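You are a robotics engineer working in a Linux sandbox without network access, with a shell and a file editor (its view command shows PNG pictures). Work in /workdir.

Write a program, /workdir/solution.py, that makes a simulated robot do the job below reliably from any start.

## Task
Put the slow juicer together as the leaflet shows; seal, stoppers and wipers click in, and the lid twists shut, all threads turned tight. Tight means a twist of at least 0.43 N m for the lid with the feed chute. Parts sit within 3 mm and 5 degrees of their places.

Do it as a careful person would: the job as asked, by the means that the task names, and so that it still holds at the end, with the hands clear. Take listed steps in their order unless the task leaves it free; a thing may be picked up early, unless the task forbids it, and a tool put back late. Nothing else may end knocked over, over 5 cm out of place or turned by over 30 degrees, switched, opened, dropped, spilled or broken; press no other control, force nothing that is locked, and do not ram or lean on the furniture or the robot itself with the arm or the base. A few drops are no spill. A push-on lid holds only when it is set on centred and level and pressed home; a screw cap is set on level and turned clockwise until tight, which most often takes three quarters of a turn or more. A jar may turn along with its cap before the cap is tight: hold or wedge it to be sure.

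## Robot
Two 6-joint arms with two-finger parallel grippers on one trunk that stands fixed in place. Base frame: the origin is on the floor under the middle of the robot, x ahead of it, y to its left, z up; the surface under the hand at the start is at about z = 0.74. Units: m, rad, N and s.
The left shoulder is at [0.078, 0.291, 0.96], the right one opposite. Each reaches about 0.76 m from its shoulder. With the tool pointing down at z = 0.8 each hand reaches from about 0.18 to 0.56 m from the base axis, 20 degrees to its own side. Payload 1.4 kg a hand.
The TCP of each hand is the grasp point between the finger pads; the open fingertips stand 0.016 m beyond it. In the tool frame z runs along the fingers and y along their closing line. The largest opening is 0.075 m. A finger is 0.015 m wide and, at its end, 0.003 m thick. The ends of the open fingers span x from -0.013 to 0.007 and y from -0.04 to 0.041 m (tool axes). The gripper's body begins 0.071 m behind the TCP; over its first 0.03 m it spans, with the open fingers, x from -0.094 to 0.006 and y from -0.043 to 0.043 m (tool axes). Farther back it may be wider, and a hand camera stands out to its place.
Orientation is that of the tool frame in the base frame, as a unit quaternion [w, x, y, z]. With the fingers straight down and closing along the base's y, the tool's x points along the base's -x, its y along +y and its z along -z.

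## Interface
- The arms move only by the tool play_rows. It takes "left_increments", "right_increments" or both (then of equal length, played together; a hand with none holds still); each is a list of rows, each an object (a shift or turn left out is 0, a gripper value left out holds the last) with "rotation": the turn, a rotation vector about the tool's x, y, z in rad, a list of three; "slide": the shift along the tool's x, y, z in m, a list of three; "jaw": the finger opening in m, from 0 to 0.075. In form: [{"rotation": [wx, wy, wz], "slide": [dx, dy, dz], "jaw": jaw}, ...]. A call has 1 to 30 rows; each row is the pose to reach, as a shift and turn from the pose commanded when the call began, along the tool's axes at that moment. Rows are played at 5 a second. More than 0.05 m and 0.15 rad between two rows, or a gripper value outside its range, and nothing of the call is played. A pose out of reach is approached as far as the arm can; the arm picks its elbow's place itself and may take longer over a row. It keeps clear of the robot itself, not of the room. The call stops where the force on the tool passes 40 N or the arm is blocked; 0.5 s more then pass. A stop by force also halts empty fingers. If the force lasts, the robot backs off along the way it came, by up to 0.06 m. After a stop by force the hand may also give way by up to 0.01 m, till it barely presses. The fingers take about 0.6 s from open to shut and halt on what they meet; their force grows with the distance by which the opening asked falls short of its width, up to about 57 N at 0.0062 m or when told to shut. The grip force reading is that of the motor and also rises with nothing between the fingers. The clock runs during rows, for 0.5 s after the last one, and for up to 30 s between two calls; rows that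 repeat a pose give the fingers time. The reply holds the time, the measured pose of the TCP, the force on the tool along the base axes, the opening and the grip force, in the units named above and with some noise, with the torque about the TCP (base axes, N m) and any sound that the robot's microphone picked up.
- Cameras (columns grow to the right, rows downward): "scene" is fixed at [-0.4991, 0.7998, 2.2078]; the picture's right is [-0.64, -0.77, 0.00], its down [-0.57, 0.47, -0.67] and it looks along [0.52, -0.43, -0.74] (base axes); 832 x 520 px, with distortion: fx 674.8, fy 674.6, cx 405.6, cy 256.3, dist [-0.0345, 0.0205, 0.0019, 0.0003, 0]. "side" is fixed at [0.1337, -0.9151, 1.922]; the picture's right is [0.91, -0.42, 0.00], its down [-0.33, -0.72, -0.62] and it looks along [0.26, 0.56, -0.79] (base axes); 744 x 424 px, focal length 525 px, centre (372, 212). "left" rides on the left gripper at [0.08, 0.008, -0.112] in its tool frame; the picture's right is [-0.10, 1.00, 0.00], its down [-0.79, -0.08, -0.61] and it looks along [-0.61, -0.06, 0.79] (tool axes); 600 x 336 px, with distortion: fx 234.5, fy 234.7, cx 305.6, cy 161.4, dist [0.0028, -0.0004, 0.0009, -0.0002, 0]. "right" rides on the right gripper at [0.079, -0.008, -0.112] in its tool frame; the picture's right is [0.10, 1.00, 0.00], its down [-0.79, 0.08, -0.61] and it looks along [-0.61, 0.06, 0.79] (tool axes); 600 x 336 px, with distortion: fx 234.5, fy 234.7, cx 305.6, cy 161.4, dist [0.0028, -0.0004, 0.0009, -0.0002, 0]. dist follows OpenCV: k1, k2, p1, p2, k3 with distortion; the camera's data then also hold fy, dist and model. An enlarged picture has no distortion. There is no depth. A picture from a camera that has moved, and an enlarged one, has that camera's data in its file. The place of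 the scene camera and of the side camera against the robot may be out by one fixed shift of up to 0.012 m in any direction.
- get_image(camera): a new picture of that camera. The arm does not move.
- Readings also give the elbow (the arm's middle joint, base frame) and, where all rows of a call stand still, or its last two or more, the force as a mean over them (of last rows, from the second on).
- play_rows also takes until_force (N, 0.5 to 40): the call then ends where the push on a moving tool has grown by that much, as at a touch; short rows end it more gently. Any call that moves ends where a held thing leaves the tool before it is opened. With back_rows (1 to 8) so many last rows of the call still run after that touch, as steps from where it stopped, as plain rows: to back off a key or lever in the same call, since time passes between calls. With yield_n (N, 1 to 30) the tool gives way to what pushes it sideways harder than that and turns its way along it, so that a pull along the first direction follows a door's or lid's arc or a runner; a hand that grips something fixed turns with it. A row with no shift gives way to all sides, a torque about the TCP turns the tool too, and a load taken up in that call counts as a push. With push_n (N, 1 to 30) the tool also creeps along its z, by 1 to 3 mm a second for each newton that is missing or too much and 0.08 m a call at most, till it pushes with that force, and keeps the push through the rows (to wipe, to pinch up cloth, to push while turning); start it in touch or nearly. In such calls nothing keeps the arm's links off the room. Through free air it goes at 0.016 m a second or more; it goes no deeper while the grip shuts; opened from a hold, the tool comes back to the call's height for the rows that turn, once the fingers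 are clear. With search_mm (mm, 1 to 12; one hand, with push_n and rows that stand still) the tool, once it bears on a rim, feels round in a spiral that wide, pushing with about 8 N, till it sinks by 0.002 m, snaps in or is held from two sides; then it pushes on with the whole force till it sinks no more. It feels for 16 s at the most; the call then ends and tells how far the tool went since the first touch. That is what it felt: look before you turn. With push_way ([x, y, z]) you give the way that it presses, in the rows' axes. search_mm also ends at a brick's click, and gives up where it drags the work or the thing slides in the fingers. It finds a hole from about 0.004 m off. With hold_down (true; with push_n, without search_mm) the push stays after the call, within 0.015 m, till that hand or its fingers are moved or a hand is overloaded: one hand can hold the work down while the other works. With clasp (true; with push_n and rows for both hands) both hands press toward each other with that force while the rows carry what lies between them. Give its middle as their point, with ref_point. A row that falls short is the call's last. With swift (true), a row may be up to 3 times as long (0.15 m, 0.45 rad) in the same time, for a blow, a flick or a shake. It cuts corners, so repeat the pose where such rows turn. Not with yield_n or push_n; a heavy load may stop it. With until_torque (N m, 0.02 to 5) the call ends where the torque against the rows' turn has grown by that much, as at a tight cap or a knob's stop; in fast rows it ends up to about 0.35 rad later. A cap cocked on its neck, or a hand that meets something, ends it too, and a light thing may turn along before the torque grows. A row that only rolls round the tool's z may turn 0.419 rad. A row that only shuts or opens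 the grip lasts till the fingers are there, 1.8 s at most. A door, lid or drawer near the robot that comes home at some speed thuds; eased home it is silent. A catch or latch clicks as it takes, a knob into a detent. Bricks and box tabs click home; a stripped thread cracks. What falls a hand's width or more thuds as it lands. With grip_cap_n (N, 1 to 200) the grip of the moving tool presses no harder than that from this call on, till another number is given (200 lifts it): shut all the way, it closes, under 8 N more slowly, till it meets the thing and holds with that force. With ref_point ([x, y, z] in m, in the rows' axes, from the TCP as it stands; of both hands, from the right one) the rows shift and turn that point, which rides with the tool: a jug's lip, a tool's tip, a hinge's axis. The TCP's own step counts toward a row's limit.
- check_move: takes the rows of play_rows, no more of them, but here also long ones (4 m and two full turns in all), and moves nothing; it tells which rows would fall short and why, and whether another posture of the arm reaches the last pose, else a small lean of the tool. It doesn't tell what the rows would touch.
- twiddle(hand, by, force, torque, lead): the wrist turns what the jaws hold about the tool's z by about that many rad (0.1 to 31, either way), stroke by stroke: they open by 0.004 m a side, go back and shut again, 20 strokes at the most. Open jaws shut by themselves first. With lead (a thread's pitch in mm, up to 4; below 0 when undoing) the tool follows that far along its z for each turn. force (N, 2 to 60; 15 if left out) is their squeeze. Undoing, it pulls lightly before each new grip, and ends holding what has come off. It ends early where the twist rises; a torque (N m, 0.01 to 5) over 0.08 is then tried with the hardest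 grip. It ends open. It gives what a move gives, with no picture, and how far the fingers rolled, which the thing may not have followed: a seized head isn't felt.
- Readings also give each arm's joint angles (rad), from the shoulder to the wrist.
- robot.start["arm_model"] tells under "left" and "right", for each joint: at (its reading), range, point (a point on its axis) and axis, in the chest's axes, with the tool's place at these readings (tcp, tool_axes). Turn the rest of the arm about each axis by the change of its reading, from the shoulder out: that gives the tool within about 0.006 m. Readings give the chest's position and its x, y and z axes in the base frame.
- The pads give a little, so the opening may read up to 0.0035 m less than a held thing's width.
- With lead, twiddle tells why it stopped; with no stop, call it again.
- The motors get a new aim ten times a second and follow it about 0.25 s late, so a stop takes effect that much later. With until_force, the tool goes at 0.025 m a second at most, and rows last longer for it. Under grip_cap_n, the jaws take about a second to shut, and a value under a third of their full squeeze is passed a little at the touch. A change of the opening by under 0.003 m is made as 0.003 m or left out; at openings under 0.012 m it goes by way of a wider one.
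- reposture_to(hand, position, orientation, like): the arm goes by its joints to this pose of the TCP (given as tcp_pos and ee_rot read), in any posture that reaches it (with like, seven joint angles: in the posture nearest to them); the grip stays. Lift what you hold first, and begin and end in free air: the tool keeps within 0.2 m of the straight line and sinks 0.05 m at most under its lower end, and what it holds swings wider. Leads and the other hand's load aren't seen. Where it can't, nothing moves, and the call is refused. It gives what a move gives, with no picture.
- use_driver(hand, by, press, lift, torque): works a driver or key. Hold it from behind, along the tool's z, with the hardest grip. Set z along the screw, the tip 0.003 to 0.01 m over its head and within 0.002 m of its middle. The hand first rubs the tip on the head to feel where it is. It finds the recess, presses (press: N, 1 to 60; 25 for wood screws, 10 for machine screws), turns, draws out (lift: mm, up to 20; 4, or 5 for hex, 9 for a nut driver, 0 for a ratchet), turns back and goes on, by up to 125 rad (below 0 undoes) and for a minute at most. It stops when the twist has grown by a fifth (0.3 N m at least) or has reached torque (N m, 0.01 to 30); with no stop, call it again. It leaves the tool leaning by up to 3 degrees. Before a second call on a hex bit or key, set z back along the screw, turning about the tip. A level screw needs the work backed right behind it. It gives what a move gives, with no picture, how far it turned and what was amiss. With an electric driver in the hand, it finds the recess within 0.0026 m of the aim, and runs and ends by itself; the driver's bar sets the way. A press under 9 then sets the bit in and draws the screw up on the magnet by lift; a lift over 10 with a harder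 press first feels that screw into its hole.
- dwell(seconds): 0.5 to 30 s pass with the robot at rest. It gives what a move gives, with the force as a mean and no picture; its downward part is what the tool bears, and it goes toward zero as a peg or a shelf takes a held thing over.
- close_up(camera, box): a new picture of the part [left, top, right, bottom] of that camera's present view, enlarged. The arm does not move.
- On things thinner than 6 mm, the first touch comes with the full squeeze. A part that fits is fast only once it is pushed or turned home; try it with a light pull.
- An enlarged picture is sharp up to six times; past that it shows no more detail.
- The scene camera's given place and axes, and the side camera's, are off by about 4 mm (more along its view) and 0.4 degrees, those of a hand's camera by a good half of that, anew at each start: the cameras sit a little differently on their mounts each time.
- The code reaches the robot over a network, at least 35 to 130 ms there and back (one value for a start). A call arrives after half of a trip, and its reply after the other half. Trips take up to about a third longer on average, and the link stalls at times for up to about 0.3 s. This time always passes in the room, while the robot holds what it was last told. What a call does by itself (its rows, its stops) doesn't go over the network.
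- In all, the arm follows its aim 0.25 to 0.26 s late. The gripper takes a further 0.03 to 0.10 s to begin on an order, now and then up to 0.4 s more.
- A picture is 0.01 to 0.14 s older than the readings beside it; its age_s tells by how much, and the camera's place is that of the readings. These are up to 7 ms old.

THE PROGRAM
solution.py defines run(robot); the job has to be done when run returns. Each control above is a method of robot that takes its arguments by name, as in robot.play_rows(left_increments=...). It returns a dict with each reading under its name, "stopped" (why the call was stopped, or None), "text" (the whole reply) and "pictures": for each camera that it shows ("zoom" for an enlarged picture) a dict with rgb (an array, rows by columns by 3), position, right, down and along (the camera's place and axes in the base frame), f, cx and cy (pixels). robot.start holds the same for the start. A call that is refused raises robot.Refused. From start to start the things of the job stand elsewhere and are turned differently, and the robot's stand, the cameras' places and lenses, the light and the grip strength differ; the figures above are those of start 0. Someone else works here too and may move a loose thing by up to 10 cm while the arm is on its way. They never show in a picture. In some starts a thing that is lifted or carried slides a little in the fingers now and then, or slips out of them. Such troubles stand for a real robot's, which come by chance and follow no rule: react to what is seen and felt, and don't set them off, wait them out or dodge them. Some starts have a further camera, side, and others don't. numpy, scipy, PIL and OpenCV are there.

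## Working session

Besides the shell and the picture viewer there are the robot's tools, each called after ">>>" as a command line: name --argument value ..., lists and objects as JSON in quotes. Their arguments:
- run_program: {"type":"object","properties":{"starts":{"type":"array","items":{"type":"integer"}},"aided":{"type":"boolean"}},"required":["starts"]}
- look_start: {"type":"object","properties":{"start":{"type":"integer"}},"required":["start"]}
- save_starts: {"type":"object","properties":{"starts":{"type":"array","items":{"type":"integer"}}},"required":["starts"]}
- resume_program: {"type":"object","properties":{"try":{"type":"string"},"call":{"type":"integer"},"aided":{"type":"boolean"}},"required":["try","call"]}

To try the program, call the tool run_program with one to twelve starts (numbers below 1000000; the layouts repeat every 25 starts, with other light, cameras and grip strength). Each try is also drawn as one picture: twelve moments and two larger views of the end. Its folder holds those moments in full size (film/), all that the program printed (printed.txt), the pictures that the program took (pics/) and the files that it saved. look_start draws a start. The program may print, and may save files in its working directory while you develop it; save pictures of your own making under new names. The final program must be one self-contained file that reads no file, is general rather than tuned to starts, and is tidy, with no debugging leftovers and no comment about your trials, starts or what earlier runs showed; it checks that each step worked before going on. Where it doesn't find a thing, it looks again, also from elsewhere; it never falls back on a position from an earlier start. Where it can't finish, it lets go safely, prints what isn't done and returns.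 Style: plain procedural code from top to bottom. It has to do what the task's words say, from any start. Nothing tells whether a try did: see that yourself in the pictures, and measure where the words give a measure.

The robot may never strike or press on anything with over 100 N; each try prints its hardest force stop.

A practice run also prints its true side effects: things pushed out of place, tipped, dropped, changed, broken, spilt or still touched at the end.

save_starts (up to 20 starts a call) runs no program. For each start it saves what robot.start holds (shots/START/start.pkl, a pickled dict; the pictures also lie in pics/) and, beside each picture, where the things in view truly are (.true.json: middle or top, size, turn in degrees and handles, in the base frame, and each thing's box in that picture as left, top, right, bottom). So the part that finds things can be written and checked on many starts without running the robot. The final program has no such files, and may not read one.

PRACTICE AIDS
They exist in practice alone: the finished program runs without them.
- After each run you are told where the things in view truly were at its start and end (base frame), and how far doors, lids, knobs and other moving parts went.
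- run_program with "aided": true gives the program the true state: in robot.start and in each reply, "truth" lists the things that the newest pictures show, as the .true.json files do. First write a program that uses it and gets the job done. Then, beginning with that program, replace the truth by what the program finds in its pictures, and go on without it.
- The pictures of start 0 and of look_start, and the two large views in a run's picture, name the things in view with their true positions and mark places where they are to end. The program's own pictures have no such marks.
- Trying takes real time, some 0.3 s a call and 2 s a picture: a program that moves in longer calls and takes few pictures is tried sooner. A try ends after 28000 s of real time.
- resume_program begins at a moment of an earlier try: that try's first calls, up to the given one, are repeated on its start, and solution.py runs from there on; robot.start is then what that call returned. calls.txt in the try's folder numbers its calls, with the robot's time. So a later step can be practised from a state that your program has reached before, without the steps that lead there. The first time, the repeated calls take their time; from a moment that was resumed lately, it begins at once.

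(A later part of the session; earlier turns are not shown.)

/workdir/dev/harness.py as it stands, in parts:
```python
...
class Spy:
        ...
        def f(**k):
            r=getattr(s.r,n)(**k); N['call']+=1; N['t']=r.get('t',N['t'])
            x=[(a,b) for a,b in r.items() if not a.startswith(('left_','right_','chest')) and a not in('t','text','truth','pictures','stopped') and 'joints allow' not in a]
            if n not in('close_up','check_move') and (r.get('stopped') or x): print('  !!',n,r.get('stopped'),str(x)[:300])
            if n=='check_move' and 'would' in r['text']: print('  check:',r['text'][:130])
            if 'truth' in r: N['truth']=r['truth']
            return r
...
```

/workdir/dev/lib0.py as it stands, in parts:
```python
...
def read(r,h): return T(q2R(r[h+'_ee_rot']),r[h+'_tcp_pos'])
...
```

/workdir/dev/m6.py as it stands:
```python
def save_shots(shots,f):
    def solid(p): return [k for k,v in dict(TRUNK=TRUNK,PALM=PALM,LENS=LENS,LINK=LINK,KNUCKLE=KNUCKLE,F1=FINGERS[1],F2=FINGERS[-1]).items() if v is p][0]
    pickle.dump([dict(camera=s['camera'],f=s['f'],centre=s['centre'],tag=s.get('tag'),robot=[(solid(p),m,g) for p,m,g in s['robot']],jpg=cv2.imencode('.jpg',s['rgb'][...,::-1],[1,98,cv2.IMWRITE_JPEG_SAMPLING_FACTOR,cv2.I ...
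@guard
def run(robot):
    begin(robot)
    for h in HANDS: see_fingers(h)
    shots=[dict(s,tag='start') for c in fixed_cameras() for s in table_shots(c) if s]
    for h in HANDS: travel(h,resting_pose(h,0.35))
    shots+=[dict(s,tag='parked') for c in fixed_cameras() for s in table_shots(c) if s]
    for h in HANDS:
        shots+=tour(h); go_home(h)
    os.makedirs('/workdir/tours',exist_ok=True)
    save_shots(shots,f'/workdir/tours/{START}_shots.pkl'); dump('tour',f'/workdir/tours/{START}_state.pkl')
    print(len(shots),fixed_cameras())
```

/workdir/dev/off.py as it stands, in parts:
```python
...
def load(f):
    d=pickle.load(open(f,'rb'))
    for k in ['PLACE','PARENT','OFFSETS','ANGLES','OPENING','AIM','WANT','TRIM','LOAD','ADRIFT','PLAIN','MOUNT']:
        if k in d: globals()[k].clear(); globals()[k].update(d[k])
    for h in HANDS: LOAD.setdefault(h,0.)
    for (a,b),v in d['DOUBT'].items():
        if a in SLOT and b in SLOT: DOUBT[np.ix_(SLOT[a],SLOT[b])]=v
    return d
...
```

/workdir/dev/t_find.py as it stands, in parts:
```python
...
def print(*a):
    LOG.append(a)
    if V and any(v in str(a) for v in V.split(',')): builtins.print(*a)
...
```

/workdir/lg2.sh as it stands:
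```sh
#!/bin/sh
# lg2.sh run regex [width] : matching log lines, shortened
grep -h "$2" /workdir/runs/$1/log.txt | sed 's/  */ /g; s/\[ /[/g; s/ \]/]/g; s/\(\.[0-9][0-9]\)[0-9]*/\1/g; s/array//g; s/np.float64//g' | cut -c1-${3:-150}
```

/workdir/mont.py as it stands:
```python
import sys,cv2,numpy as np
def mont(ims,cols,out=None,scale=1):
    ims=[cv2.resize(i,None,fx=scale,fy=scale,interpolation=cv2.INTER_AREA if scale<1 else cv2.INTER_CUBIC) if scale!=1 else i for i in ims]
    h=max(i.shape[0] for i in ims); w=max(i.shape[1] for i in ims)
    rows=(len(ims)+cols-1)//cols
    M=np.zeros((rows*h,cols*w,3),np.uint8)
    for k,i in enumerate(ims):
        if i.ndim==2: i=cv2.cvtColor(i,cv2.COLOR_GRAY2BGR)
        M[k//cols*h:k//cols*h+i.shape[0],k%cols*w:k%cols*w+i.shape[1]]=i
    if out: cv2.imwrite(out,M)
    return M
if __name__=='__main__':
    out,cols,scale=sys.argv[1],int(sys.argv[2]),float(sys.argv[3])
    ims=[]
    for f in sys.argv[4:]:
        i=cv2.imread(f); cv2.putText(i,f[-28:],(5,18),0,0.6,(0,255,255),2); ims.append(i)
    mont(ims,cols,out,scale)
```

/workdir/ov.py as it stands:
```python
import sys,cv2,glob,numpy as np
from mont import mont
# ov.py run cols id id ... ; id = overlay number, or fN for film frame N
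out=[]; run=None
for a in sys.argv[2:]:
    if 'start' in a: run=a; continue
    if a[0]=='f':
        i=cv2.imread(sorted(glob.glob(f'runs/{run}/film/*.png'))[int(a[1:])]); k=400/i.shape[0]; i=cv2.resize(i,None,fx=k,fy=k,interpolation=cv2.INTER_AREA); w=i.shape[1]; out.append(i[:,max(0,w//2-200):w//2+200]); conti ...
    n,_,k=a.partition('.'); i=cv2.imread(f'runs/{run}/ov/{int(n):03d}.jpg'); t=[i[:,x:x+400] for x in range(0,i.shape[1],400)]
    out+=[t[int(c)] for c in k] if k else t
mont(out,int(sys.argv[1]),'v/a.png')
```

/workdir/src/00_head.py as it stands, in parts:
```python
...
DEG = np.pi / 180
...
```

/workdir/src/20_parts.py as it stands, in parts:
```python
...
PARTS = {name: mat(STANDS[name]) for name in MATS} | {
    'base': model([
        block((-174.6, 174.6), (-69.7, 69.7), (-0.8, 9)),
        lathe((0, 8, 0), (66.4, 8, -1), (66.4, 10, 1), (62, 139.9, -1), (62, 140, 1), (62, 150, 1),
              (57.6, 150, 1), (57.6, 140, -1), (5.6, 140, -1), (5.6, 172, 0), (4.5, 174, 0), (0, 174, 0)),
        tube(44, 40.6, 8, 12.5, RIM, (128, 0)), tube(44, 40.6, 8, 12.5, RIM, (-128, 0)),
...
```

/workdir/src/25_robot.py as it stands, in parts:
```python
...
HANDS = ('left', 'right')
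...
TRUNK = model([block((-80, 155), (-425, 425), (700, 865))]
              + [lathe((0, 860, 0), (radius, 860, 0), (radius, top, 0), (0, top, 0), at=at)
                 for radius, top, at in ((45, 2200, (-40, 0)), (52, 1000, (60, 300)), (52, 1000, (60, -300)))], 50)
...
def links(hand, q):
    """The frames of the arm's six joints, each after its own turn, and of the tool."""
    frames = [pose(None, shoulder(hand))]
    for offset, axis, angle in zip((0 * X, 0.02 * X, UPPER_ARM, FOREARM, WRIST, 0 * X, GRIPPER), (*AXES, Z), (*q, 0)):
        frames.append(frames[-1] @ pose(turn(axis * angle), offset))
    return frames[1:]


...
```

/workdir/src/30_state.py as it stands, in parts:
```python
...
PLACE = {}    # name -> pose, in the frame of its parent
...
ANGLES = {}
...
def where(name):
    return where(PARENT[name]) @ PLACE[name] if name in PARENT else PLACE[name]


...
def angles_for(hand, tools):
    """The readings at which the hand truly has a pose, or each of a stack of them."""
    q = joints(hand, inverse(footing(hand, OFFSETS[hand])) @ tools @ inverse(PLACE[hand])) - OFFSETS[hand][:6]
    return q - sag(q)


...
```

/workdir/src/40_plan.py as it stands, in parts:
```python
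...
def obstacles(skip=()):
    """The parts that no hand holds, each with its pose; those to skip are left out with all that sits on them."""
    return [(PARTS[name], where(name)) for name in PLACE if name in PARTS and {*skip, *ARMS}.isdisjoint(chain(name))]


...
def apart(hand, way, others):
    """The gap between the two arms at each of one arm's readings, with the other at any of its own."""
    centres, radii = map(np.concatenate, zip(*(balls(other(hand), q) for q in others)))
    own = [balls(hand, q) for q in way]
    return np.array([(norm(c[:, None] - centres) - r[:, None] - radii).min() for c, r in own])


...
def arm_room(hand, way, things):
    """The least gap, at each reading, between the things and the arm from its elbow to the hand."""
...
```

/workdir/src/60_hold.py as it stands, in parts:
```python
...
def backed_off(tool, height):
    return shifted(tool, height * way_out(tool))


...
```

>>> run_program --starts '[78,57,68,58]'

```text
start 78: the program ran to its end; ended at 1407 s after 1609 calls; force stops 0; side effects: none; picture: runs/036_start78/film.png
truly, at the start (base frame, m): juicer motor base middle [0.481, 0.014, 0.827], turned 173.0 degrees; juice beaker middle [0.407, -0.221, 0.795], turned -1.0 degrees; foam sieve middle [0.32, -0.37, 0.762], turned -90.0 degrees; pulp cup middle [0.443, -0.326, 0.8], turned -81.0 degrees; cleaning brush middle [0.253, -0.283, 0.765], turned 0.0 degrees; juicing drum middle [0.589, 0.338, 0.786], turned -87.0 degrees; wiper frame middle [0.38, 0.471, 0.77], turned 99.0 degrees; steel strainer middle [0.379, 0.299, 0.777], turned -94.0 degrees; auger middle [0.409, -0.496, 0.773], turned 168.0 degrees; feed funnel middle [0.635, -0.433, 0.764], turned -90.0 degrees; food pusher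 middle [0.278, -0.473, 0.797], turned 120.0 degrees; shaft seal middle [0.269, 0.478, 0.76], turned -148.0 degrees; juice stopper middle [0.463, 0.312, 0.761], turned 172.0 degrees; pulp stopper middle [0.279, 0.357, 0.761], turned 123.0 degrees; silicone wiper middle [0.257, 0.323, 0.775], turned -94.0 degrees; silicone wiper middle [0.253, 0.268, 0.775], turned -94.0 degrees
truly, at the end (base frame, m): juicer motor base middle [0.301, 0.022, 0.827], turned -93.0 degrees; juice beaker middle [0.303, 0.149, 0.797], turned 71.0 degrees; foam sieve middle [0.303, 0.148, 0.839], turned -78.0 degrees; pulp cup middle [0.291, -0.107, 0.802], turned -21.0 degrees; cleaning brush middle [0.24, -0.055, 0.813], turned 61.0 degrees; juicing drum middle [0.303, 0.022, 0.918], turned -94.0 degrees; wiper frame middle [0.296, 0.023, 0.917], turned 87.0 degrees; steel strainer middle [0.296, 0.024, 0.924], turned -163.0 degrees; feed funnel middle [0.297, 0.023, 1.027], turned -38.0 degrees; food pusher middle [0.297, 0.023, 1.011], turned -120.0 degrees; shaft seal middle [0.298, 0.023, 0.893], turned 96.0 degrees; juice stopper middle [0.304, 0.119, 0.927], turned 122.0 degrees; pulp stopper middle [0.291, -0.073, 0.927], turned -7.0 degrees; silicone wiper middle [0.299, 0.076, 0.927], turned 87.0 degrees; silicone wiper middle [0.294, -0.03, 0.927], turned 87.0 degrees; lid with the feed chute middle [0.298, 0.023, 0.984], turned 101.0 degrees
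[261] setback: the brush does not sit in its place
DONE 1407.2

start 57: the program ran to its end; ended at 1451 s after 1548 calls; force stops 0; side effects: none; picture: runs/036_start57/film.png
truly, at the start (base frame, m): juicer motor base middle [0.493, 0.039, 0.827], turned 179.0 degrees; juice beaker middle [0.4, -0.174, 0.793], turned 71.0 degrees; foam sieve middle [0.32, -0.37, 0.762], turned -90.0 degrees; pulp cup middle [0.438, -0.321, 0.8], turned 139.0 degrees; cleaning brush middle [0.253, -0.283, 0.765], turned 0.0 degrees; juicing drum middle [0.584, 0.349, 0.786], turned -72.0 degrees; wiper frame middle [0.38, 0.524, 0.77], turned 97.0 degrees; steel strainer middle [0.415, 0.233, 0.777], turned 88.0 degrees; auger middle [0.514, -0.47, 0.773], turned 77.0 degrees; feed funnel middle [0.726, -0.407, 0.758], turned -108.0 degrees; food pusher middle [0.275, -0.57, 0.762], turned -178.0 degrees; shaft seal middle [0.218, 0.52, 0.757], turned 148.0 degrees; juice stopper middle [0.251, 0.222, 0.761], turned 153.0 degrees; pulp stopper middle [0.306, 0.237, 0.761], turned 66.0 degrees; silicone wiper middle [0.259, 0.31, 0.775], turned -90.0 degrees; silicone wiper middle [0.259, 0.255, 0.775], turned -90.0 degrees
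truly, at the end (base frame, m): juicer motor base middle [0.295, -0.008, 0.827], turned -102.0 degrees; juice beaker middle [0.318, 0.117, 0.797], turned 80.0 degrees; foam sieve middle [0.318, 0.116, 0.839], turned -45.0 degrees; pulp cup middle [0.264, -0.133, 0.802], turned -155.0 degrees; cleaning brush middle [0.225, -0.075, 0.813], turned 86.0 degrees; juicing drum middle [0.297, -0.008, 0.918], turned -103.0 degrees; wiper frame middle [0.292, -0.005, 0.917], turned 75.0 degrees; steel strainer middle [0.291, -0.004, 0.924], turned 60.0 degrees; auger middle [0.292, -0.006, 0.93], turned 144.0 degrees; feed funnel middle [0.291, -0.006, 1.027], turned -52.0 degrees; food pusher middle [0.291, -0.006, 1.011], turned -80.0 degrees; shaft seal middle [0.292, -0.006, 0.893], turned -50.0 degrees; juice stopper middle [0.314, 0.088, 0.927], turned -136.0 degrees; pulp stopper middle [0.269, -0.099, 0.927], turned 31.0 degrees; silicone wiper middle [0.305, 0.047, 0.927], turned 74.0 degrees; silicone wiper middle [0.278, -0.056, 0.927], turned -105.0 degrees
DONE 1451.3

start 68: the program ran to its end; ended at 1466 s after 1602 calls; force stops 0; side effects: none; picture: runs/036_start68/film.png
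truly, at the start (base frame, m): juicer motor base middle [0.53, 0.022, 0.827], turned -164.0 degrees; juice beaker middle [0.42, -0.187, 0.795], turned 74.0 degrees; foam sieve middle [0.336, -0.375, 0.762], turned 79.0 degrees; pulp cup middle [0.479, -0.315, 0.8], turned -172.0 degrees; cleaning brush middle [0.35, -0.231, 0.765], turned -4.0 degrees; juicing drum middle [0.689, 0.366, 0.786], turned -72.0 degrees; wiper frame middle [0.505, 0.454, 0.77], turned -93.0 degrees; steel strainer middle [0.479, 0.322, 0.777], turned 13.0 degrees; auger middle [0.535, -0.461, 0.773], turned -166.0 degrees; feed funnel middle [0.644, -0.406, 0.766], turned -94.0 degrees; food pusher middle [0.45, -0.43, 0.797], turned 93.0 degrees; shaft seal middle [0.354, 0.499, 0.76], turned -20.0 degrees; juice stopper middle [0.389, 0.43, 0.761], turned -93.0 degrees; pulp stopper middle [0.455, 0.195, 0.754], turned -114.0 degrees; silicone wiper middle [0.374, 0.316, 0.775], turned -93.0 degrees; silicone wiper middle [0.371, 0.261, 0.775], turned -93.0 degrees
truly, at the end (base frame, m): juicer motor base middle [0.374, 0.041, 0.83], turned -79.0 degrees; juice beaker middle [0.347, 0.166, 0.802], turned 123.0 degrees; foam sieve middle [0.346, 0.164, 0.844], turned -168.0 degrees; pulp cup middle [0.394, -0.086, 0.803], turned -128.0 degrees; cleaning brush middle [0.331, -0.042, 0.814], turned -26.0 degrees; juicing drum middle [0.376, 0.039, 0.921], turned -81.0 degrees; wiper frame middle [0.37, 0.04, 0.92], turned -82.0 degrees; steel strainer middle [0.37, 0.039, 0.927], turned -48.0 degrees; auger middle [0.371, 0.038, 0.933], turned -97.0 degrees; feed funnel middle [0.369, 0.037, 1.03], turned -34.0 degrees; food pusher middle [0.369, 0.038, 1.014], turned 159.0 degrees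; shaft seal middle [0.37, 0.04, 0.895], turned -111.0 degrees; juice stopper middle [0.354, 0.134, 0.932], turned -166.0 degrees; pulp stopper middle [0.386, -0.056, 0.928], turned 74.0 degrees; silicone wiper middle [0.362, 0.092, 0.931], turned -83.0 degrees; silicone wiper middle [0.377, -0.013, 0.929], turned -83.0 degrees
[241] setback: the cup is not where it was
DONE 1465.9

start 58: the program ran to its end; ended at 812 s after 787 calls; force stops 0; side effects: none; picture: runs/036_start58/film.png
truly, at the start (base frame, m): juicer motor base middle [0.435, 0.008, 0.827], turned -180.0 degrees; juice beaker middle [0.348, -0.229, 0.795], turned -92.0 degrees; foam sieve middle [0.316, -0.367, 0.762], turned -92.0 degrees; pulp cup middle [0.413, -0.369, 0.8], turned 179.0 degrees; cleaning brush middle [0.252, -0.278, 0.765], turned -2.0 degrees; juicing drum middle [0.614, 0.254, 0.786], turned -96.0 degrees; wiper frame middle [0.38, 0.455, 0.77], turned -90.0 degrees; steel strainer middle [0.339, 0.282, 0.777], turned 9.0 degrees; auger middle [0.437, -0.462, 0.773], turned -92.0 degrees; feed funnel middle [0.579, -0.429, 0.766], turned -124.0 degrees; food pusher middle [0.343, -0.575, 0.762], turned 21.0 degrees; shaft seal middle [0.262, 0.544, 0.758], turned -160.0 degrees; juice stopper middle [0.242, 0.428, 0.761], turned 127.0 degrees; pulp stopper middle [0.426, 0.364, 0.761], turned -89.0 degrees; silicone wiper middle [0.257, 0.31, 0.775], turned -90.0 degrees; silicone wiper middle [0.257, 0.255, 0.775], turned -90.0 degrees
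truly, at the end (base frame, m): juicer motor base middle [0.435, 0.008, 0.827], turned -180.0 degrees; juice beaker middle [0.348, -0.229, 0.795], turned -92.0 degrees; foam sieve middle [0.316, -0.367, 0.762], turned -92.0 degrees; pulp cup middle [0.413, -0.369, 0.8], turned 179.0 degrees; cleaning brush middle [0.252, -0.278, 0.765], turned -2.0 degrees; juicing drum middle [0.614, 0.254, 0.786], turned -96.0 degrees; wiper frame middle [0.38, 0.455, 0.77], turned -90.0 degrees; steel strainer middle [0.339, 0.282, 0.777], turned 9.0 degrees; auger middle [0.437, -0.462, 0.773], turned -92.0 degrees; feed funnel middle [0.579, -0.429, 0.766], turned -124.0 degrees; food pusher middle [0.343, -0.575, 0.762], turned 21.0 degrees; shaft seal middle [0.262, 0.544, 0.758], turned -160.0 degrees; juice stopper middle [0.242, 0.428, 0.761], turned 127.0 degrees; pulp stopper middle [0.426, 0.364, 0.761], turned -89.0 degrees; silicone wiper middle [0.257, 0.31, 0.775], turned -90.0 degrees; silicone wiper middle [0.257, 0.255, 0.775], turned -90.0 degrees
[167] setback: the drum is not to be seen
[271] setback: the drum is not to be seen
[369] setback: the drum is not to be seen
[473] setback: the drum is not to be seen
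[577] setback: the drum is not to be seen
[681] setback: the drum is not to be seen
[785] setback: the drum is not to be seen
GAVE UP ('base',)
```

```bash
cd /workdir && ./lg2.sh 036_start58 'guess drum\|located drum\|flip drum' 170 | head -34; ./lg2.sh 036_start78 'Setback\|JOLTED\|SET\|LID\|END\|!!' 120 | head -50
```

```text
[96 69] guess drum 0 0.2 0.32 [0.48 0.44 0.79] [0.05 0.18 0.11 0.11 0.09]
[96 69] guess drum 0 0.19 0.32 [0.48 0.44 0.79] [0.1 0.1 0.06 0.08 0.17]
[96 69] guess drum 0 0.2 0.37 [0.47 0.38 0.79] [0.08 0.1 0.08 0.25 0.07 0.09 0.07]
[96 69] guess drum 0 0.16 0.29 [0.86 0.64 0.78] [0.07 0.06 0.07 0.1]
[96 69] guess drum 0 0.18 0.3 [0.48 0.44 0.79] [0.06 0.11 0.08 0.06 0.15]
[96 69] guess drum 1 0.29 0.24 [0.65 -0.23 0.79] [0.19 0.23 0.18 0.33 0.2 0.22 0.24 0.18]
[96 69] guess drum 1 0.26 0.22 [0.65 -0.23 0.79] [0.23 0.23 0.09 0.12 0.22 0.17 0.32 0.17]
[96 69] guess drum 1 0.23 0.25 [0.65 -0.23 0.79] [0.16 0.14 0.18 0.21 0.17 0.1 0.13 0.16]
[96 69] guess drum 1 0.29 0.22 [0.65 -0.23 0.79] [0.2 0.29 0.22 0.24 0.26 0.21 0.16 0.24]
[96 69] guess drum 1 0.16 0.28 [0.85 0.64 0.78] [0.07 0.12 0.06 0.07]
[96 69] flip drum 0.20 [0.19 0.2 0.2]
[96 69] located drum 0.2 0.42 [453.16 382.71 785.69] tilt 1 yaw -18
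[157 183] guess drum 0 0.18 0.35 [0.48 0.43 0.79] [0.05 0.07 0.1 0.13 0.08 0.08 0.07]
[157 183] guess drum 0 0.18 0.35 [0.48 0.43 0.79] [0.12 0.08 0.07 0.08 0.05 0.08 0.1]
[157 183] guess drum 0 0.2 0.38 [0.47 0.42 0.79] [0.1 0.08 0.1 0.06 0.1 0.12 0.08]
[157 183] guess drum 0 0.19 0.36 [0.48 0.43 0.79] [0.07 0.08 0.08 0.15 0.08 0.05 0.11]
[157 183] guess drum 0 0.2 0.38 [0.48 0.43 0.79] [0.1 0.08 0.09 0.12 0.09 0.08 0.07]
[157 183] guess drum 1 0.16 0.31 [0.48 0.38 0.79] [0.07 0.06 0.05 0.1 0.07 0.06 0.07 0.05]
[157 183] guess drum 1 0.16 0.31 [0.48 0.38 0.79] [0.05 0.07 0.07 0.05 0.1 0.07 0.06 0.06]
[157 183] guess drum 1 0.16 0.31 [0.48 0.38 0.79] [0.08 0.1 0.09 0.07 0.03 0.06 0.07 0.05]
[157 183] guess drum 1 0.17 0.3 [0.49 0.38 0.79] [0.08 0.06 0.09 0.07 0.06 0.11 0.06 0.06]
[157 183] flip drum 0.20 [0.2 0.21 0.21]
[157 183] located drum 0.21 0.39 [468.76 420.06 785.12] tilt 1 yaw -47
[261 273] guess drum 0 0.21 0.38 [0.48 0.44 0.79] [0.11 0.11 0.1 0.07 0.05 0.12 0.16]
[261 273] guess drum 0 0.21 0.38 [0.48 0.44 0.79] [0.11 0.05 0.15 0.1 0.11 0.11 0.07]
[261 273] guess drum 0 0.18 0.27 [0.32 -0.29 0.79] [0.07 0.13 0.09 0.11 0.08]
[261 273] guess drum 0 0.19 0.32 [0.48 0.44 0.79] [0.1 0.08 0.11 0.1 0.12 0.09 0.06]
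[261 273] guess drum 0 0.18 0.27 [0.33 -0.29 0.79] [0.13 0.07 0.1 0.09 0.1]
[261 273] guess drum 1 0.22 0.49 [0.73 0.68 0.78] [0.07 0.16 0.03 0.06 0.08]
[261 273] guess drum 1 0.22 0.48 [0.73 0.68 0.78] [0.18 0.03 0.06 0.07 0.08]
[261 273] guess drum 1 0.21 0.26 [0.33 -0.29 0.79] [0.09 0.14 0.13 0.06 0.16 0.13]
[261 273] guess drum 1 0.24 0.54 [0.79 0.69 0.78] [0.14 0.07 0.05 0.06 0.03]
[261 273] guess drum 1 0.22 0.5 [0.73 0.68 0.78] [0.09 0.06 0.06 0.04 0.07]
[261 273] flip drum 0.21 [0.21 0.18 0.18]
[247 239] SET brush [0.9 -0.76 -6.29] 1.0 0.77 False
[253 244] SET brush [-1.18 -1.21 -5.38] 0.9 0.79 False
[261 254] SET brush [-0.16 -0.69 -5.57] 0.4 0.77 False
[261 254] Setback: the brush does not sit in its place.
[410 376] SET brush [0.15 -0.56 1.66] 1.0 0.68 True
[476 425] SET cup [1.6 -1.35 0.38] 0.4 0.74 True
[544 474] SET beaker [1.81 -1.11 0.84] 0.4 0.68 True
[616 530] SET sieve [-0.04 0.49 0.12] 0.4 0.87 True
[689 587] SET drum [-0.06 -1.13 0.15] 0.1 0.61 True
[756 645] SET seal [0.23 0.22 0.95] 0.3 0.70 True
[773 676] !! play_rows None [('heard', 'snap')]
[777 680] SET seal [0.09 0.09 -0.26] 0.2 0.74 True
[847 739] SET juice stopper [0.28 0.03 1.66] 1.3 0.72 True
[914 791] SET pulp stopper [0.25 -0.8 1.81] 1.1 0.74 True
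[934 820] !! play_rows None [('heard', 'snap')]
[937 826] !! play_rows None [('heard', 'snap')]
[941 830] SET juice stopper [0.45 0.36 0.6] 2.1 0.71 True
[943 830] SET pulp stopper [-0.42 0.1 0.56] 1.6 0.78 True
[1011 884] SET frame [-0.22 -0.96 -0.16] 0.1 0.59 True
[1083 945] SET wiper 1 [0.6 1. 0.97] 1.1 0.80 True
[1101 972] !! play_rows None [('heard', 'snap')]
[1105 976] SET wiper 1 [-0.27 0.97 -0.1] 0.4 0.81 True
[1177 1037] SET wiper 2 [0.08 0.11 1.18] 0.3 0.77 True
[1192 1061] !! play_rows None [('heard', 'snap')]
[1196 1065] SET wiper 2 [0.08 -0.28 -0.2] 0.4 0.80 True
[1264 1116] SET strainer [-0.53 -1.38 0.] 0.0 0.76 True
[1337 1178] SET auger [1.15 0.74 0.03] 0.2 0.55 True
[1403 1230] SET lid [0.45 0.38 4.39] 0.1 0.54 True
[1463 1284] LID True [-0.74 0.89 1.76] [0.08 -0.05 141.12]
[1533 1342] SET funnel [-0.38 -0.06 0.44] 0.1 0.77 True
[1604 1399] SET pusher [0. -0.03 0.17] 0.1 0.67 True
[1609 1407] END real 2347 cpu 186
```

```bash
cd /workdir && ./lg2.sh 036_start58 'located' 110 | head -24; ls runs/036_start58 runs/036_start58/pics | head -30; ls runs/036_start58/pics | wc -l
```

```text
[96 69] located base 0.67 0.36 [437.33 12.95 827.42] tilt 0 yaw -180
[96 69] located base 0.7 0.44 [437.63 12.26 827.36] tilt 0 yaw -180
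[96 69] located left mat 0.69 0.5 [423.3 371.94 750.39] tilt 0 yaw 0
[96 69] located right mat 0.7 0.31 [423.84 -354.49 751.63] tilt 1 yaw -2
[96 69] located sieve 0.95 0.67 [316.46 -366.99 762.63] tilt 0 yaw 1
[96 69] located cup 0.65 0.24 [414.69 -370.12 800.33] tilt 0 yaw 0
[96 69] located strainer 0.71 0.32 [339.55 283.12 777.79] tilt 0 yaw -3
[96 69] located funnel 0.57 0.39 [581.93 -431.31 765.15] tilt 0 yaw 0
[96 69] located auger 0.58 0.36 [438.89 -464.46 772.06] tilt 2 yaw -3
[96 69] located seal 0.83 0.55 [261.85 545.88 758.36] tilt 72 yaw 69
[96 69] located juice stopper 0.94 0.51 [241.5 428.92 761.18] tilt 0 yaw 3
[96 69] located pulp stopper 0.93 0.57 [425.94 364.87 760.76] tilt 1 yaw 3
[96 69] located wiper 1 0.86 0.27 [256.63 310.43 774.44] tilt 0 yaw 88
[96 69] located wiper 2 0.84 0.25 [256.58 255.56 775.02] tilt 0 yaw 81
[96 69] located brush 0.98 0.71 [253.86 -279.86 762.34] tilt 90 yaw 1
[96 69] located frame 0.7 0.4 [379.46 455.61 770.11] tilt 0 yaw 90
[96 69] located pusher 0.73 0.4 [344.77 -578.88 762.71] tilt 85 yaw -93
[96 69] located beaker 0.53 0.38 [349.05 -230.12 796.47] tilt 0 yaw 1
[96 69] located drum 0.2 0.42 [453.16 382.71 785.69] tilt 1 yaw -18
[96 69] located lid 0.61 0.38 [654.89 -228.05 781.01] tilt 4 yaw 8
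[96 69] located left mat 0.85 0.5 [425.16 370.95 749.84] tilt 0 yaw 0
[96 69] located right mat 0.75 0.28 [423.49 -352.74 749.95] tilt 0 yaw -2
[106 111] located funnel 0.6 0.37 [581.52 -431.64 765.63] tilt 0 yaw 1
[117 124] located auger 0.63 0.4 [439.35 -464.76 772.43] tilt 0 yaw -2
runs/036_start58:
calls.txt
fail1.pkl
fail2.pkl
fail3.pkl
fail4.pkl
fail5.pkl
fail6.pkl
fail7.pkl
film
film.png
log.txt
ov
pics
printed.txt
solution.py
views

runs/036_start58/pics:
000_left.json
000_left.png
000_right.json
000_right.png
000_scene.json
000_scene.png
000_side.json
000_side.png
003_zoom.json
003_zoom.png
004_zoom.json
730
```

View /workdir/runs/036_start58/film.png

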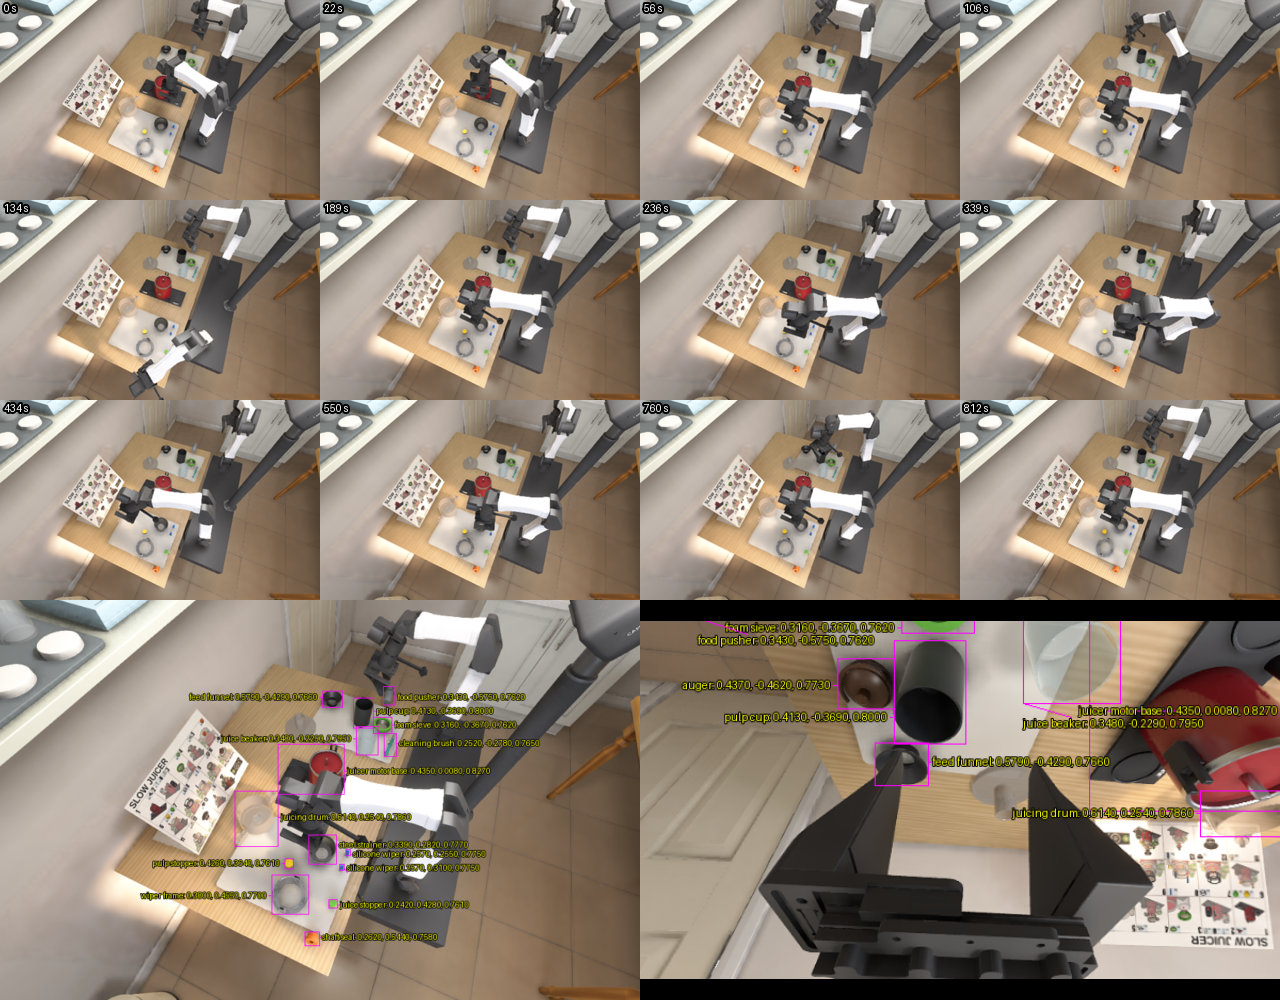

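```bash
cd /workdir && grep -l "_shots.pkl" dev/*.py; grep -h -B3 -A3 "_shots.pkl" dev/m6.py 2>/dev/null | cut -c1-420; cat dev/off.py | cut -c1-300; awk -F'[][ ]' '$2>=205 && $2<=247' runs/036_start78/log.txt | grep -v settle | sed 's/  */ /g' | cut -c1-150; awk -F'[][ ]' '$2>=232 && $2<=242' runs/036_start68/log.txt | cut -c1-150;  ./lg2.sh 036_start68 'located cup\|table\|survey' | head
```

```text
dev/m6.py
dev/tour.py
    for h in HANDS:
        shots+=tour(h); go_home(h)
    os.makedirs('/workdir/tours',exist_ok=True)
    save_shots(shots,f'/workdir/tours/{START}_shots.pkl'); dump('tour',f'/workdir/tours/{START}_state.pkl')
    print(len(shots),fixed_cameras())
"""exec this: loads src + a checkpoint offline. load(ckfile)"""
import glob,pickle,os,sys,time; sys.path.insert(0,"/workdir")
os.environ['OMP_NUM_THREADS']=os.environ['OPENBLAS_NUM_THREADS']='1'
for f in sorted(glob.glob('/workdir/src/*.py')): exec(open(f).read())
np.set_printoptions(precision=2, suppress=True, linewidth=200)
def load(f):
    d=pickle.load(open(f,'rb'))
    for k in ['PLACE','PARENT','OFFSETS','ANGLES','OPENING','AIM','WANT','TRIM','LOAD','ADRIFT','PLAIN','MOUNT']:
        if k in d: globals()[k].clear(); globals()[k].update(d[k])
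    for h in HANDS: LOAD.setdefault(h,0.)
    for (a,b),v in d['DOUBT'].items():
        if a in SLOT and b in SLOT: DOUBT[np.ix_(SLOT[a],SLOT[b])]=v
    return d
from mont import mont
_s=open('/workdir/dev/env.py').read(); exec(_s[_s.index('NAMES='):])
def view(f):
    """restore the state of a saved look; gives its shots"""
    d=pickle.load(open(f,'rb'))
    for k,v in d['state'].items(): globals()[k].clear(); globals()[k].update(v)
    out=[]
    for s in d['shots']:
        sh=make_shot(dict(rgb=cv2.imdecode(s['jpg'],1)[...,::-1].copy(),f=s['f'],cx=s['centre'][0],cy=s['centre'][1]),s['camera']); sh['names']=s['names']; out.append(sh)
    return out,d['support']
[205 198] at 0.7521593141637924
[206 199] width 11.8 11.4 56.9
[208 201] jolt brush 0.92 0.92 
[208 201] ov24 ri brush:0.92[-0.1 0.6 0.1]
[229 218] table 
[233 218] jolt brush 0.68 0.68 
[233 218] ov25 ri,le,sc,si brush:0.74[ 1.5 -1.1 -1.6] base:0.71[-0.1 0.1 0.1]
[236 224] jolt brush 0.8 0.79 
[236 224] ov26 ri,le brush:0.90[-0.3 0.1 0.5] base:0.73[-0. 0. -0.]
[236 224] gate h 34.4 off [-0.24 -1.55] rot [ 0.2 -0.26 1.32] sd 0.33047619996037403
[239 227] jolt brush 0.81 0.82 
[239 227] ov27 ri,le brush:0.91[-0.3 0.4 -0.3] base:0.76[0. 0. 0.]
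[239 227] gate h 34.9 off [-0.48 -1.73] rot [-0.26 -0.08 0.31] sd 0.35374004692341404
[240 230] peck 2 [0. 0.] h 25.4 off [ 3.57 -1.21] rot [-0.67 -0.67 -0.49]
[241 232] peck 1.5 [0. 0.] h 19.4 off [ 2.19 -0.36] rot [-0.28 -0.51 -0.47]
[242 234] peck 1.5 [0. 0.] h 5.7 off [ 2.04 -0.34] rot [-0.34 -0.43 -0.36]
[243 236] peck 1.5 [0. 0.] h -2.7 off [ 1.87 -0.35] rot [-0.22 -0.45 -0.45]
[247 239] jolt brush 0.73 0.42 
[247 239] ov28 le,ri brush:0.77[-0.4 1.6 -3.5] base:0.70[0. 0. 0.]
[247 239] SET brush [ 0.9 -0.76 -6.29] 1.0 0.7737716825595652 False
[241 232] table  cup:0.47 funnel:0.40 auger:0.27 pulp s:0.45 brush:0.63 beaker:0.68 lid:0.42
[241 232] Setback: the cup is not where it was.
[96 66] survey ['left mat', 'right mat', 'sieve', 'cup', 'strainer', 'funnel', 'auger', 'seal', 'juice stopper', 'pulp stopper', 'wiper 1', 'wiper 2',
[96 66] located cup 0.7 0.43 [481.82 -315.68 801.22] tilt 1 yaw 5
[107 113] CHECKPOINT survey call 107
[133 124] table seal:0.74
[188 172] table juice :0.69
[241 232] table cup:0.47 funnel:0.40 auger:0.27 pulp s:0.45 brush:0.63 beaker:0.68 lid:0.42
[329 300] survey funnel:0.83 pulp s:0.57 lid:0.75 ['pulp stopper', 'lid']
[358 341] table brush:0.67
[389 366] table 
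[429 400] table 
```

```bash
cd /workdir && awk -F'[][ ]' '$2>=195 && $2<=232' runs/036_start68/log.txt | grep -v settle | sed 's/  */ /g' | cut -c1-170; sed -n 1,8p dev/m6.py | cut -c1-420; python3 ov.py 2 036_start78 28 29 | tail -1
```

```text
[197 182] jolt base 0.7 0.7 
[197 182] ov22 le,ri base:0.71[-0.1 -0.3 0. ]
[197 182] above 3.9181436095507154
[200 185] jolt base 0.7 0.7 
[200 185] ov23 le,ri base:0.73[0. 0. 0.]
[200 185] above 2.458161299807173
[203 188] jolt base 0.71 0.71 
[203 188] ov24 le,ri base:0.71[-0. -0. -0.]
[203 188] above 2.9757390554184773
[204 192] at 1.1106045329445158
[205 193] base width {'left': 0.0051, 'right': 0.0051}
[206 196] bear [-1.08 0.67] {'left': 12.5, 'right': 12.5}
[207 199] carry [11.87 13.36] [array([-1.79, 2.99, 4.13]), array([-4.43, 1.23, 2.64])] {'left': 0.0047, 'right': 0.0047}
[208 202] carry [12.78 13.7 ] [array([-1.1 , 3.49, 3.22]), array([-4.12, -1.3 , 2.3 ])] {'left': 0.0047, 'right': 0.0047}
[209 205] carry [16.21 18.24] [array([-2.76, 2.7 , -0.21]), array([-6.03, -2.92, -2.24])] {'left': 0.0051, 'right': 0.0047}
[210 208] !! play_rows None [('the right forearm leant on something, up to 6 N', '')]
[210 208] carry [15.63 17.2 ] [array([-0.12, 4.86, 0.37]), array([-1.44, 2.25, -1.2 ])] {'left': 0.0047, 'right': 0.0047}
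[218 216] jolt base 0.64 0.64 
[218 216] ov25 sc,si,le base:0.69[-1.4 2.2 0.1]
[223 225] CHECKPOINT base call 223
[223 225] direct brush 2.606132186801641
[223 225] PART brush right seat True tilts [19. 71.] [ 0.34 -0.04 0.75] [-0. -0.02 1. ]
def save_shots(shots,f):
    def solid(p): return [k for k,v in dict(TRUNK=TRUNK,PALM=PALM,LENS=LENS,LINK=LINK,KNUCKLE=KNUCKLE,F1=FINGERS[1],F2=FINGERS[-1]).items() if v is p][0]
    pickle.dump([dict(camera=s['camera'],f=s['f'],centre=s['centre'],tag=s.get('tag'),robot=[(solid(p),m,g) for p,m,g in s['robot']],jpg=cv2.imencode('.jpg',s['rgb'][...,::-1],[1,98,cv2.IMWRITE_JPEG_SAMPLING_FACTOR,cv2.IMWRITE_JPEG_SAMPLING_FACTOR_444])[1]) for s in shots if s],open(f,'wb'))
@guard
def run(robot):
    begin(robot)
    for h in HANDS: see_fingers(h)
    shots=[dict(s,tag='start') for c in fixed_cameras() for s in table_shots(c) if s]
```

View /workdir/v/a.png

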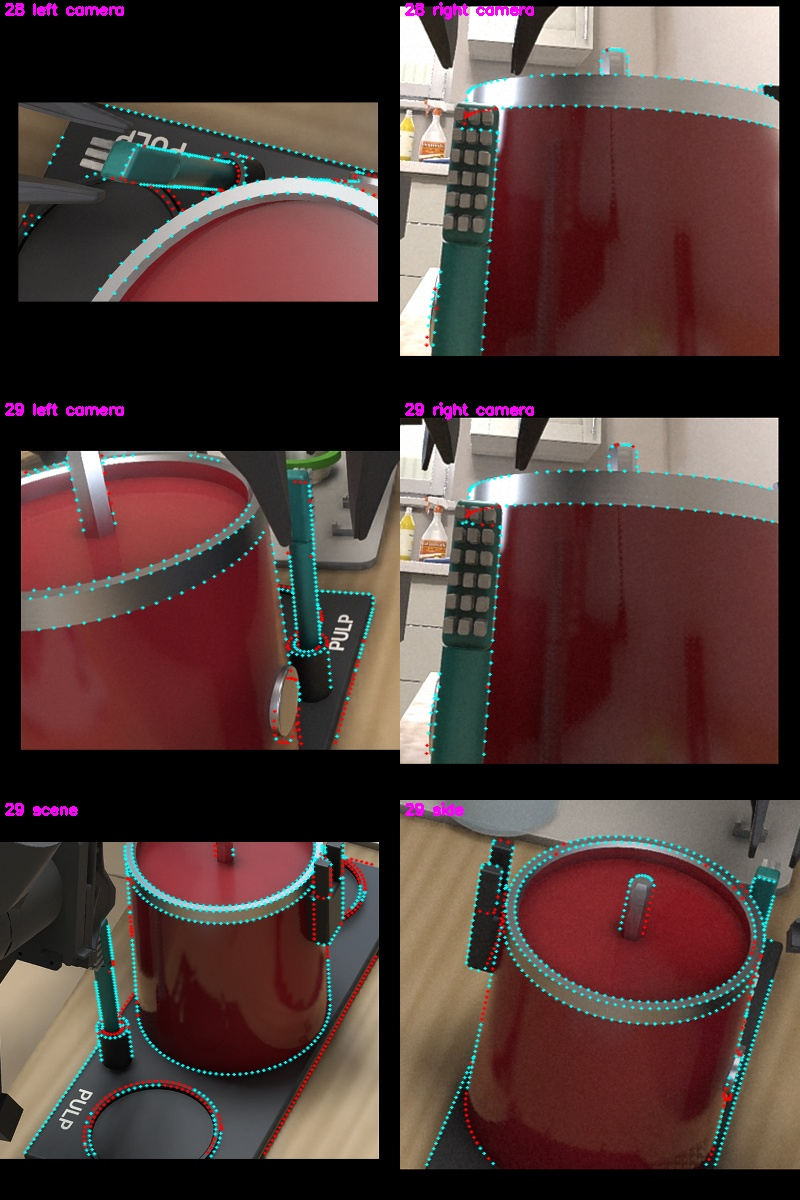

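```bash
cd /workdir && grep -c "leant" runs/03[56]*/log.txt; grep -l leant runs/*/log.txt | head; grep -n '^2\(09\|10\|11\)' runs/036_start68/calls.txt | cut -c1-300; ./lg2.sh 036_start68 'stroke\|grips' ; ls runs/036_start68/film runs/036_start68/pics | grep '^\(21[0-9]\|[0-9][0-9]_\|t\|f\)' | head -30
```

```text
runs/035_start50/log.txt:0
runs/035_start53/log.txt:0
runs/036_start57/log.txt:0
runs/036_start58/log.txt:0
runs/036_start68/log.txt:1
runs/036_start78/log.txt:0
runs/036_start68/log.txt
209:209 205.4 s play_rows
210:210 207.9 s play_rows
211:211 210.3 s play_rows
[110 114] grips 0.03 [30. 55.]
[110 114] stroke 8 30 [0.56 0.02] -94.99
[165 163] grips 0.03 [30. 50.]
[165 163] stroke 22 22 [0.37 0.04] -80.0
00_0s.png
01_43s.png
02_108s.png
03_174s.png
04_245s.png
05_355s.png
06_497s.png
07_688s.png
08_901s.png
09_1112s.png
10_1302s.png
11_1466s.png
213_zoom.json
213_zoom.png
214_zoom.json
214_zoom.png
216_zoom.json
216_zoom.png
217_zoom.json
217_zoom.png
```

```bash
cd /workdir && cat > /tmp/a.py <<'E'
exec(open('/workdir/dev/off.py').read())
d=pickle.load(open('/workdir/runs/036_start68/views/025.pkl','rb'))
for k,v in d['state'].items(): globals()[k].clear(); globals()[k].update(v)
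for h in HANDS:
    q=angles_for(h,backed_off(where(h),-0.045+0.016)); f=links(h,q)
    print(h,q/DEG,'\n elbow',f[2][:3,3],'wrist',f[3][:3,3],f[4][:3,3],'tcp',f[6][:3,3],'z',f[6][:3,2]); ANGLES[h]=q
print(apart('right',[ANGLES['right']],[ANGLES['left']]), arm_room('right',[ANGLES['right']],obstacles()),arm_room('right',[ANGLES['right']],[(TRUNK,np.eye(4))]))
for n in PARTS:
    if n in PLACE: print(n,arm_room('right',[ANGLES['right']],[(PARTS[n],where(n))]),end=';')
E
python3 /tmp/a.py; python3 - <<'E'
import cv2,numpy as np
ims=[cv2.imread(f'/workdir/runs/036_start68/pics/{k}_zoom.png') for k in (213,214)]
cv2.imwrite('/workdir/v/a.png',np.hstack([cv2.resize(i,(int(i.shape[1]*400/i.shape[0]),400)) for i in ims]))
E
```

```text
left [-34.54   4.57 117.75  29.08  -9.85 -31.69] 
 elbow [0.09 0.28 1.22] wrist [0.29 0.14 1.14] [0.32 0.12 1.08] tcp [0.36 0.1  0.91] z [ 0.49 -0.13 -0.87]
right [ 53.2   11.6  117.28  14.93  36.8   43.83] 
 elbow [ 0.1  -0.24  1.22] wrist [ 0.24 -0.06  1.11] [ 0.27 -0.02  1.05] tcp [ 0.37 -0.02  0.91] z [ 0.76  0.02 -0.65]
[0.04] [0.12] [0.14]
left mat [0.24];right mat [0.24];base [0.12];brush [0.95];cup [0.95];beaker [0.95];sieve [0.95];drum [0.95];seal [0.95];juice stopper [0.95];pulp stopper [0.95];frame [0.95];wiper 1 [0.95];wiper 2 [0.95];strainer [0.95];auger [0.95];lid [0.95];funnel [0.95];pusher [0.95];
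```

View /workdir/v/a.png

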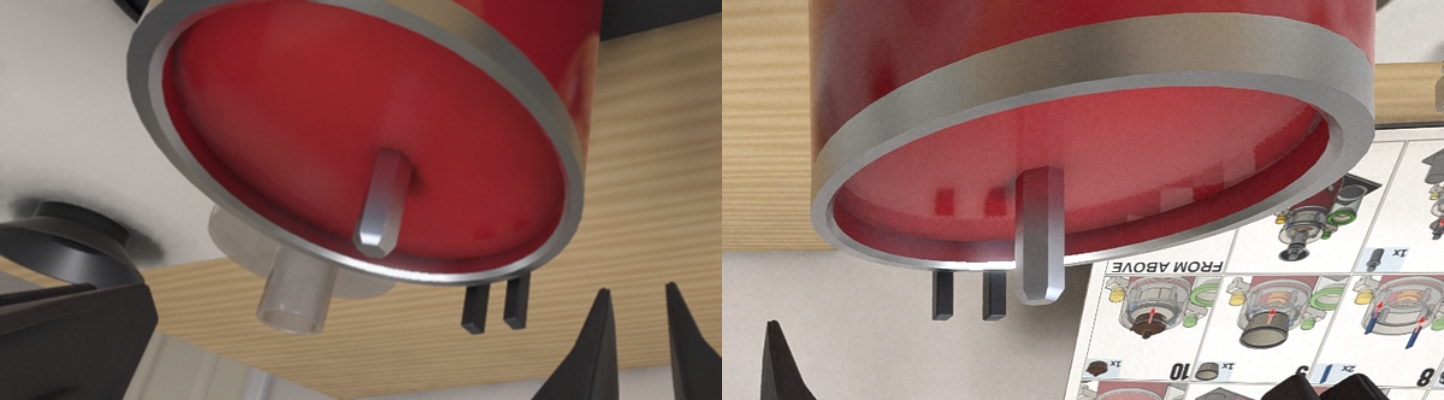

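```bash
cd /workdir && cat > solution.py <<'E'
import cv2, numpy as np
def run(robot):
    r=robot.start
    print(r['text'][-700:])
    ims=[]
    for c in ('scene','side'):
        p=robot.get_image(camera=c)['pictures'][c]
        q=np.array([p['right'],p['down'],p['along']])@(np.array([0.25,0.0,1.02])-p['position']); u,v=p['cx']+p['f']*q[0]/q[2],p['cy']+p['f']*q[1]/q[2]
        z=robot.close_up(camera=c,box=[u-150,max(v-95,0),u+150,v+95])['pictures']['zoom']['rgb']
        ims.append(cv2.resize(z,(790,500)))
    cv2.imwrite('lean.png',np.hstack(ims)[...,::-1])
E
```

```text
(no output)
```

>>> resume_program --try "036_start68" --call 210

```text
start 68: the program ran to its end; ended at 208 s after 4 calls; force stops 0; side effects: juicer base is still touched; picture: runs/037_start68/film.png
truly, at the start (base frame, m): juicer motor base middle [0.53, 0.022, 0.827], turned -164.0 degrees; juice beaker middle [0.42, -0.187, 0.795], turned 74.0 degrees; foam sieve middle [0.336, -0.375, 0.762], turned 79.0 degrees; pulp cup middle [0.479, -0.315, 0.8], turned -172.0 degrees; cleaning brush middle [0.35, -0.231, 0.765], turned -4.0 degrees; juicing drum middle [0.689, 0.366, 0.786], turned -72.0 degrees; wiper frame middle [0.505, 0.454, 0.77], turned -93.0 degrees; steel strainer middle [0.479, 0.322, 0.777], turned 13.0 degrees; auger middle [0.535, -0.461, 0.773], turned -166.0 degrees; feed funnel middle [0.644, -0.406, 0.766], turned -94.0 degrees; food pusher middle [0.45, -0.43, 0.797], turned 93.0 degrees; shaft seal middle [0.354, 0.499, 0.76], turned -20.0 degrees; juice stopper middle [0.389, 0.43, 0.761], turned -93.0 degrees; pulp stopper middle [0.455, 0.195, 0.754], turned -114.0 degrees; silicone wiper middle [0.374, 0.316, 0.775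], turned -93.0 degrees; silicone wiper middle [0.371, 0.261, 0.775], turned -93.0 degrees
truly, at the end (base frame, m): juicer motor base middle [0.369, 0.04, 0.843], turned -79.0 degrees; juice beaker middle [0.425, -0.197, 0.795], turned 73.0 degrees; foam sieve middle [0.338, -0.383, 0.762], turned 78.0 degrees; pulp cup middle [0.482, -0.326, 0.8], turned -173.0 degrees; cleaning brush middle [0.354, -0.239, 0.765], turned -5.0 degrees; juicing drum middle [0.689, 0.366, 0.786], turned -72.0 degrees; wiper frame middle [0.505, 0.454, 0.77], turned -93.0 degrees; steel strainer middle [0.479, 0.322, 0.777], turned 13.0 degrees; auger middle [0.536, -0.473, 0.773], turned -167.0 degrees; feed funnel middle [0.645, -0.419, 0.766], turned -95.0 degrees; food pusher middle [0.452, -0.441, 0.797], turned 92.0 degrees; shaft seal middle [0.354, 0.499, 0.76], turned -20.0 degrees; juice stopper middle [0.389, 0.43, 0.761], turned -93.0 degrees; pulp stopper middle [0.444, 0.199, 0.754], turned -54.0 degrees; silicone wiper middle [0.374, 0.316, 0.775], turned -93.0 degrees; silicone wiper middle [0.371, 0.261, 0.775], turned -93.0 degrees
3.8
left_joint angles: [0.618, 0.082, 0.0, 2.03, 0.538, 1.756, 0.564]
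left_elbow: [0.094, 0.2759, 1.223]
right_tcp_pos: [0.3654, -0.0161, 0.917]
right_ee_rot: [0.427, 0.027, 0.903, 0.033]
right_ft_force: [-1.7, -3.7, -13.5]
right_moment: [-0.17, -0.02, -0.19]
right_opening: 0.0047
right_gripper_force: 54.3
right_joint angles: [0.93, 0.182, 0.0, 2.059, 0.241, 2.211, 0.764]
right_elbow: [0.1001, -0.246, 1.2201]
left joints allow a turn about the tool's z of: [0.524, -1.396]
right joints allow a turn about the tool's z of: [1.222, -0.698]
the right forearm leant on something, up to 6 N
chest position: [0.0003, -0.0002, 0.96]
chest axes: [[1.0, 0.0, -0.0003], [0.0, 1.0, 0.0], [0.0003, 0.0, 1.0]]
```

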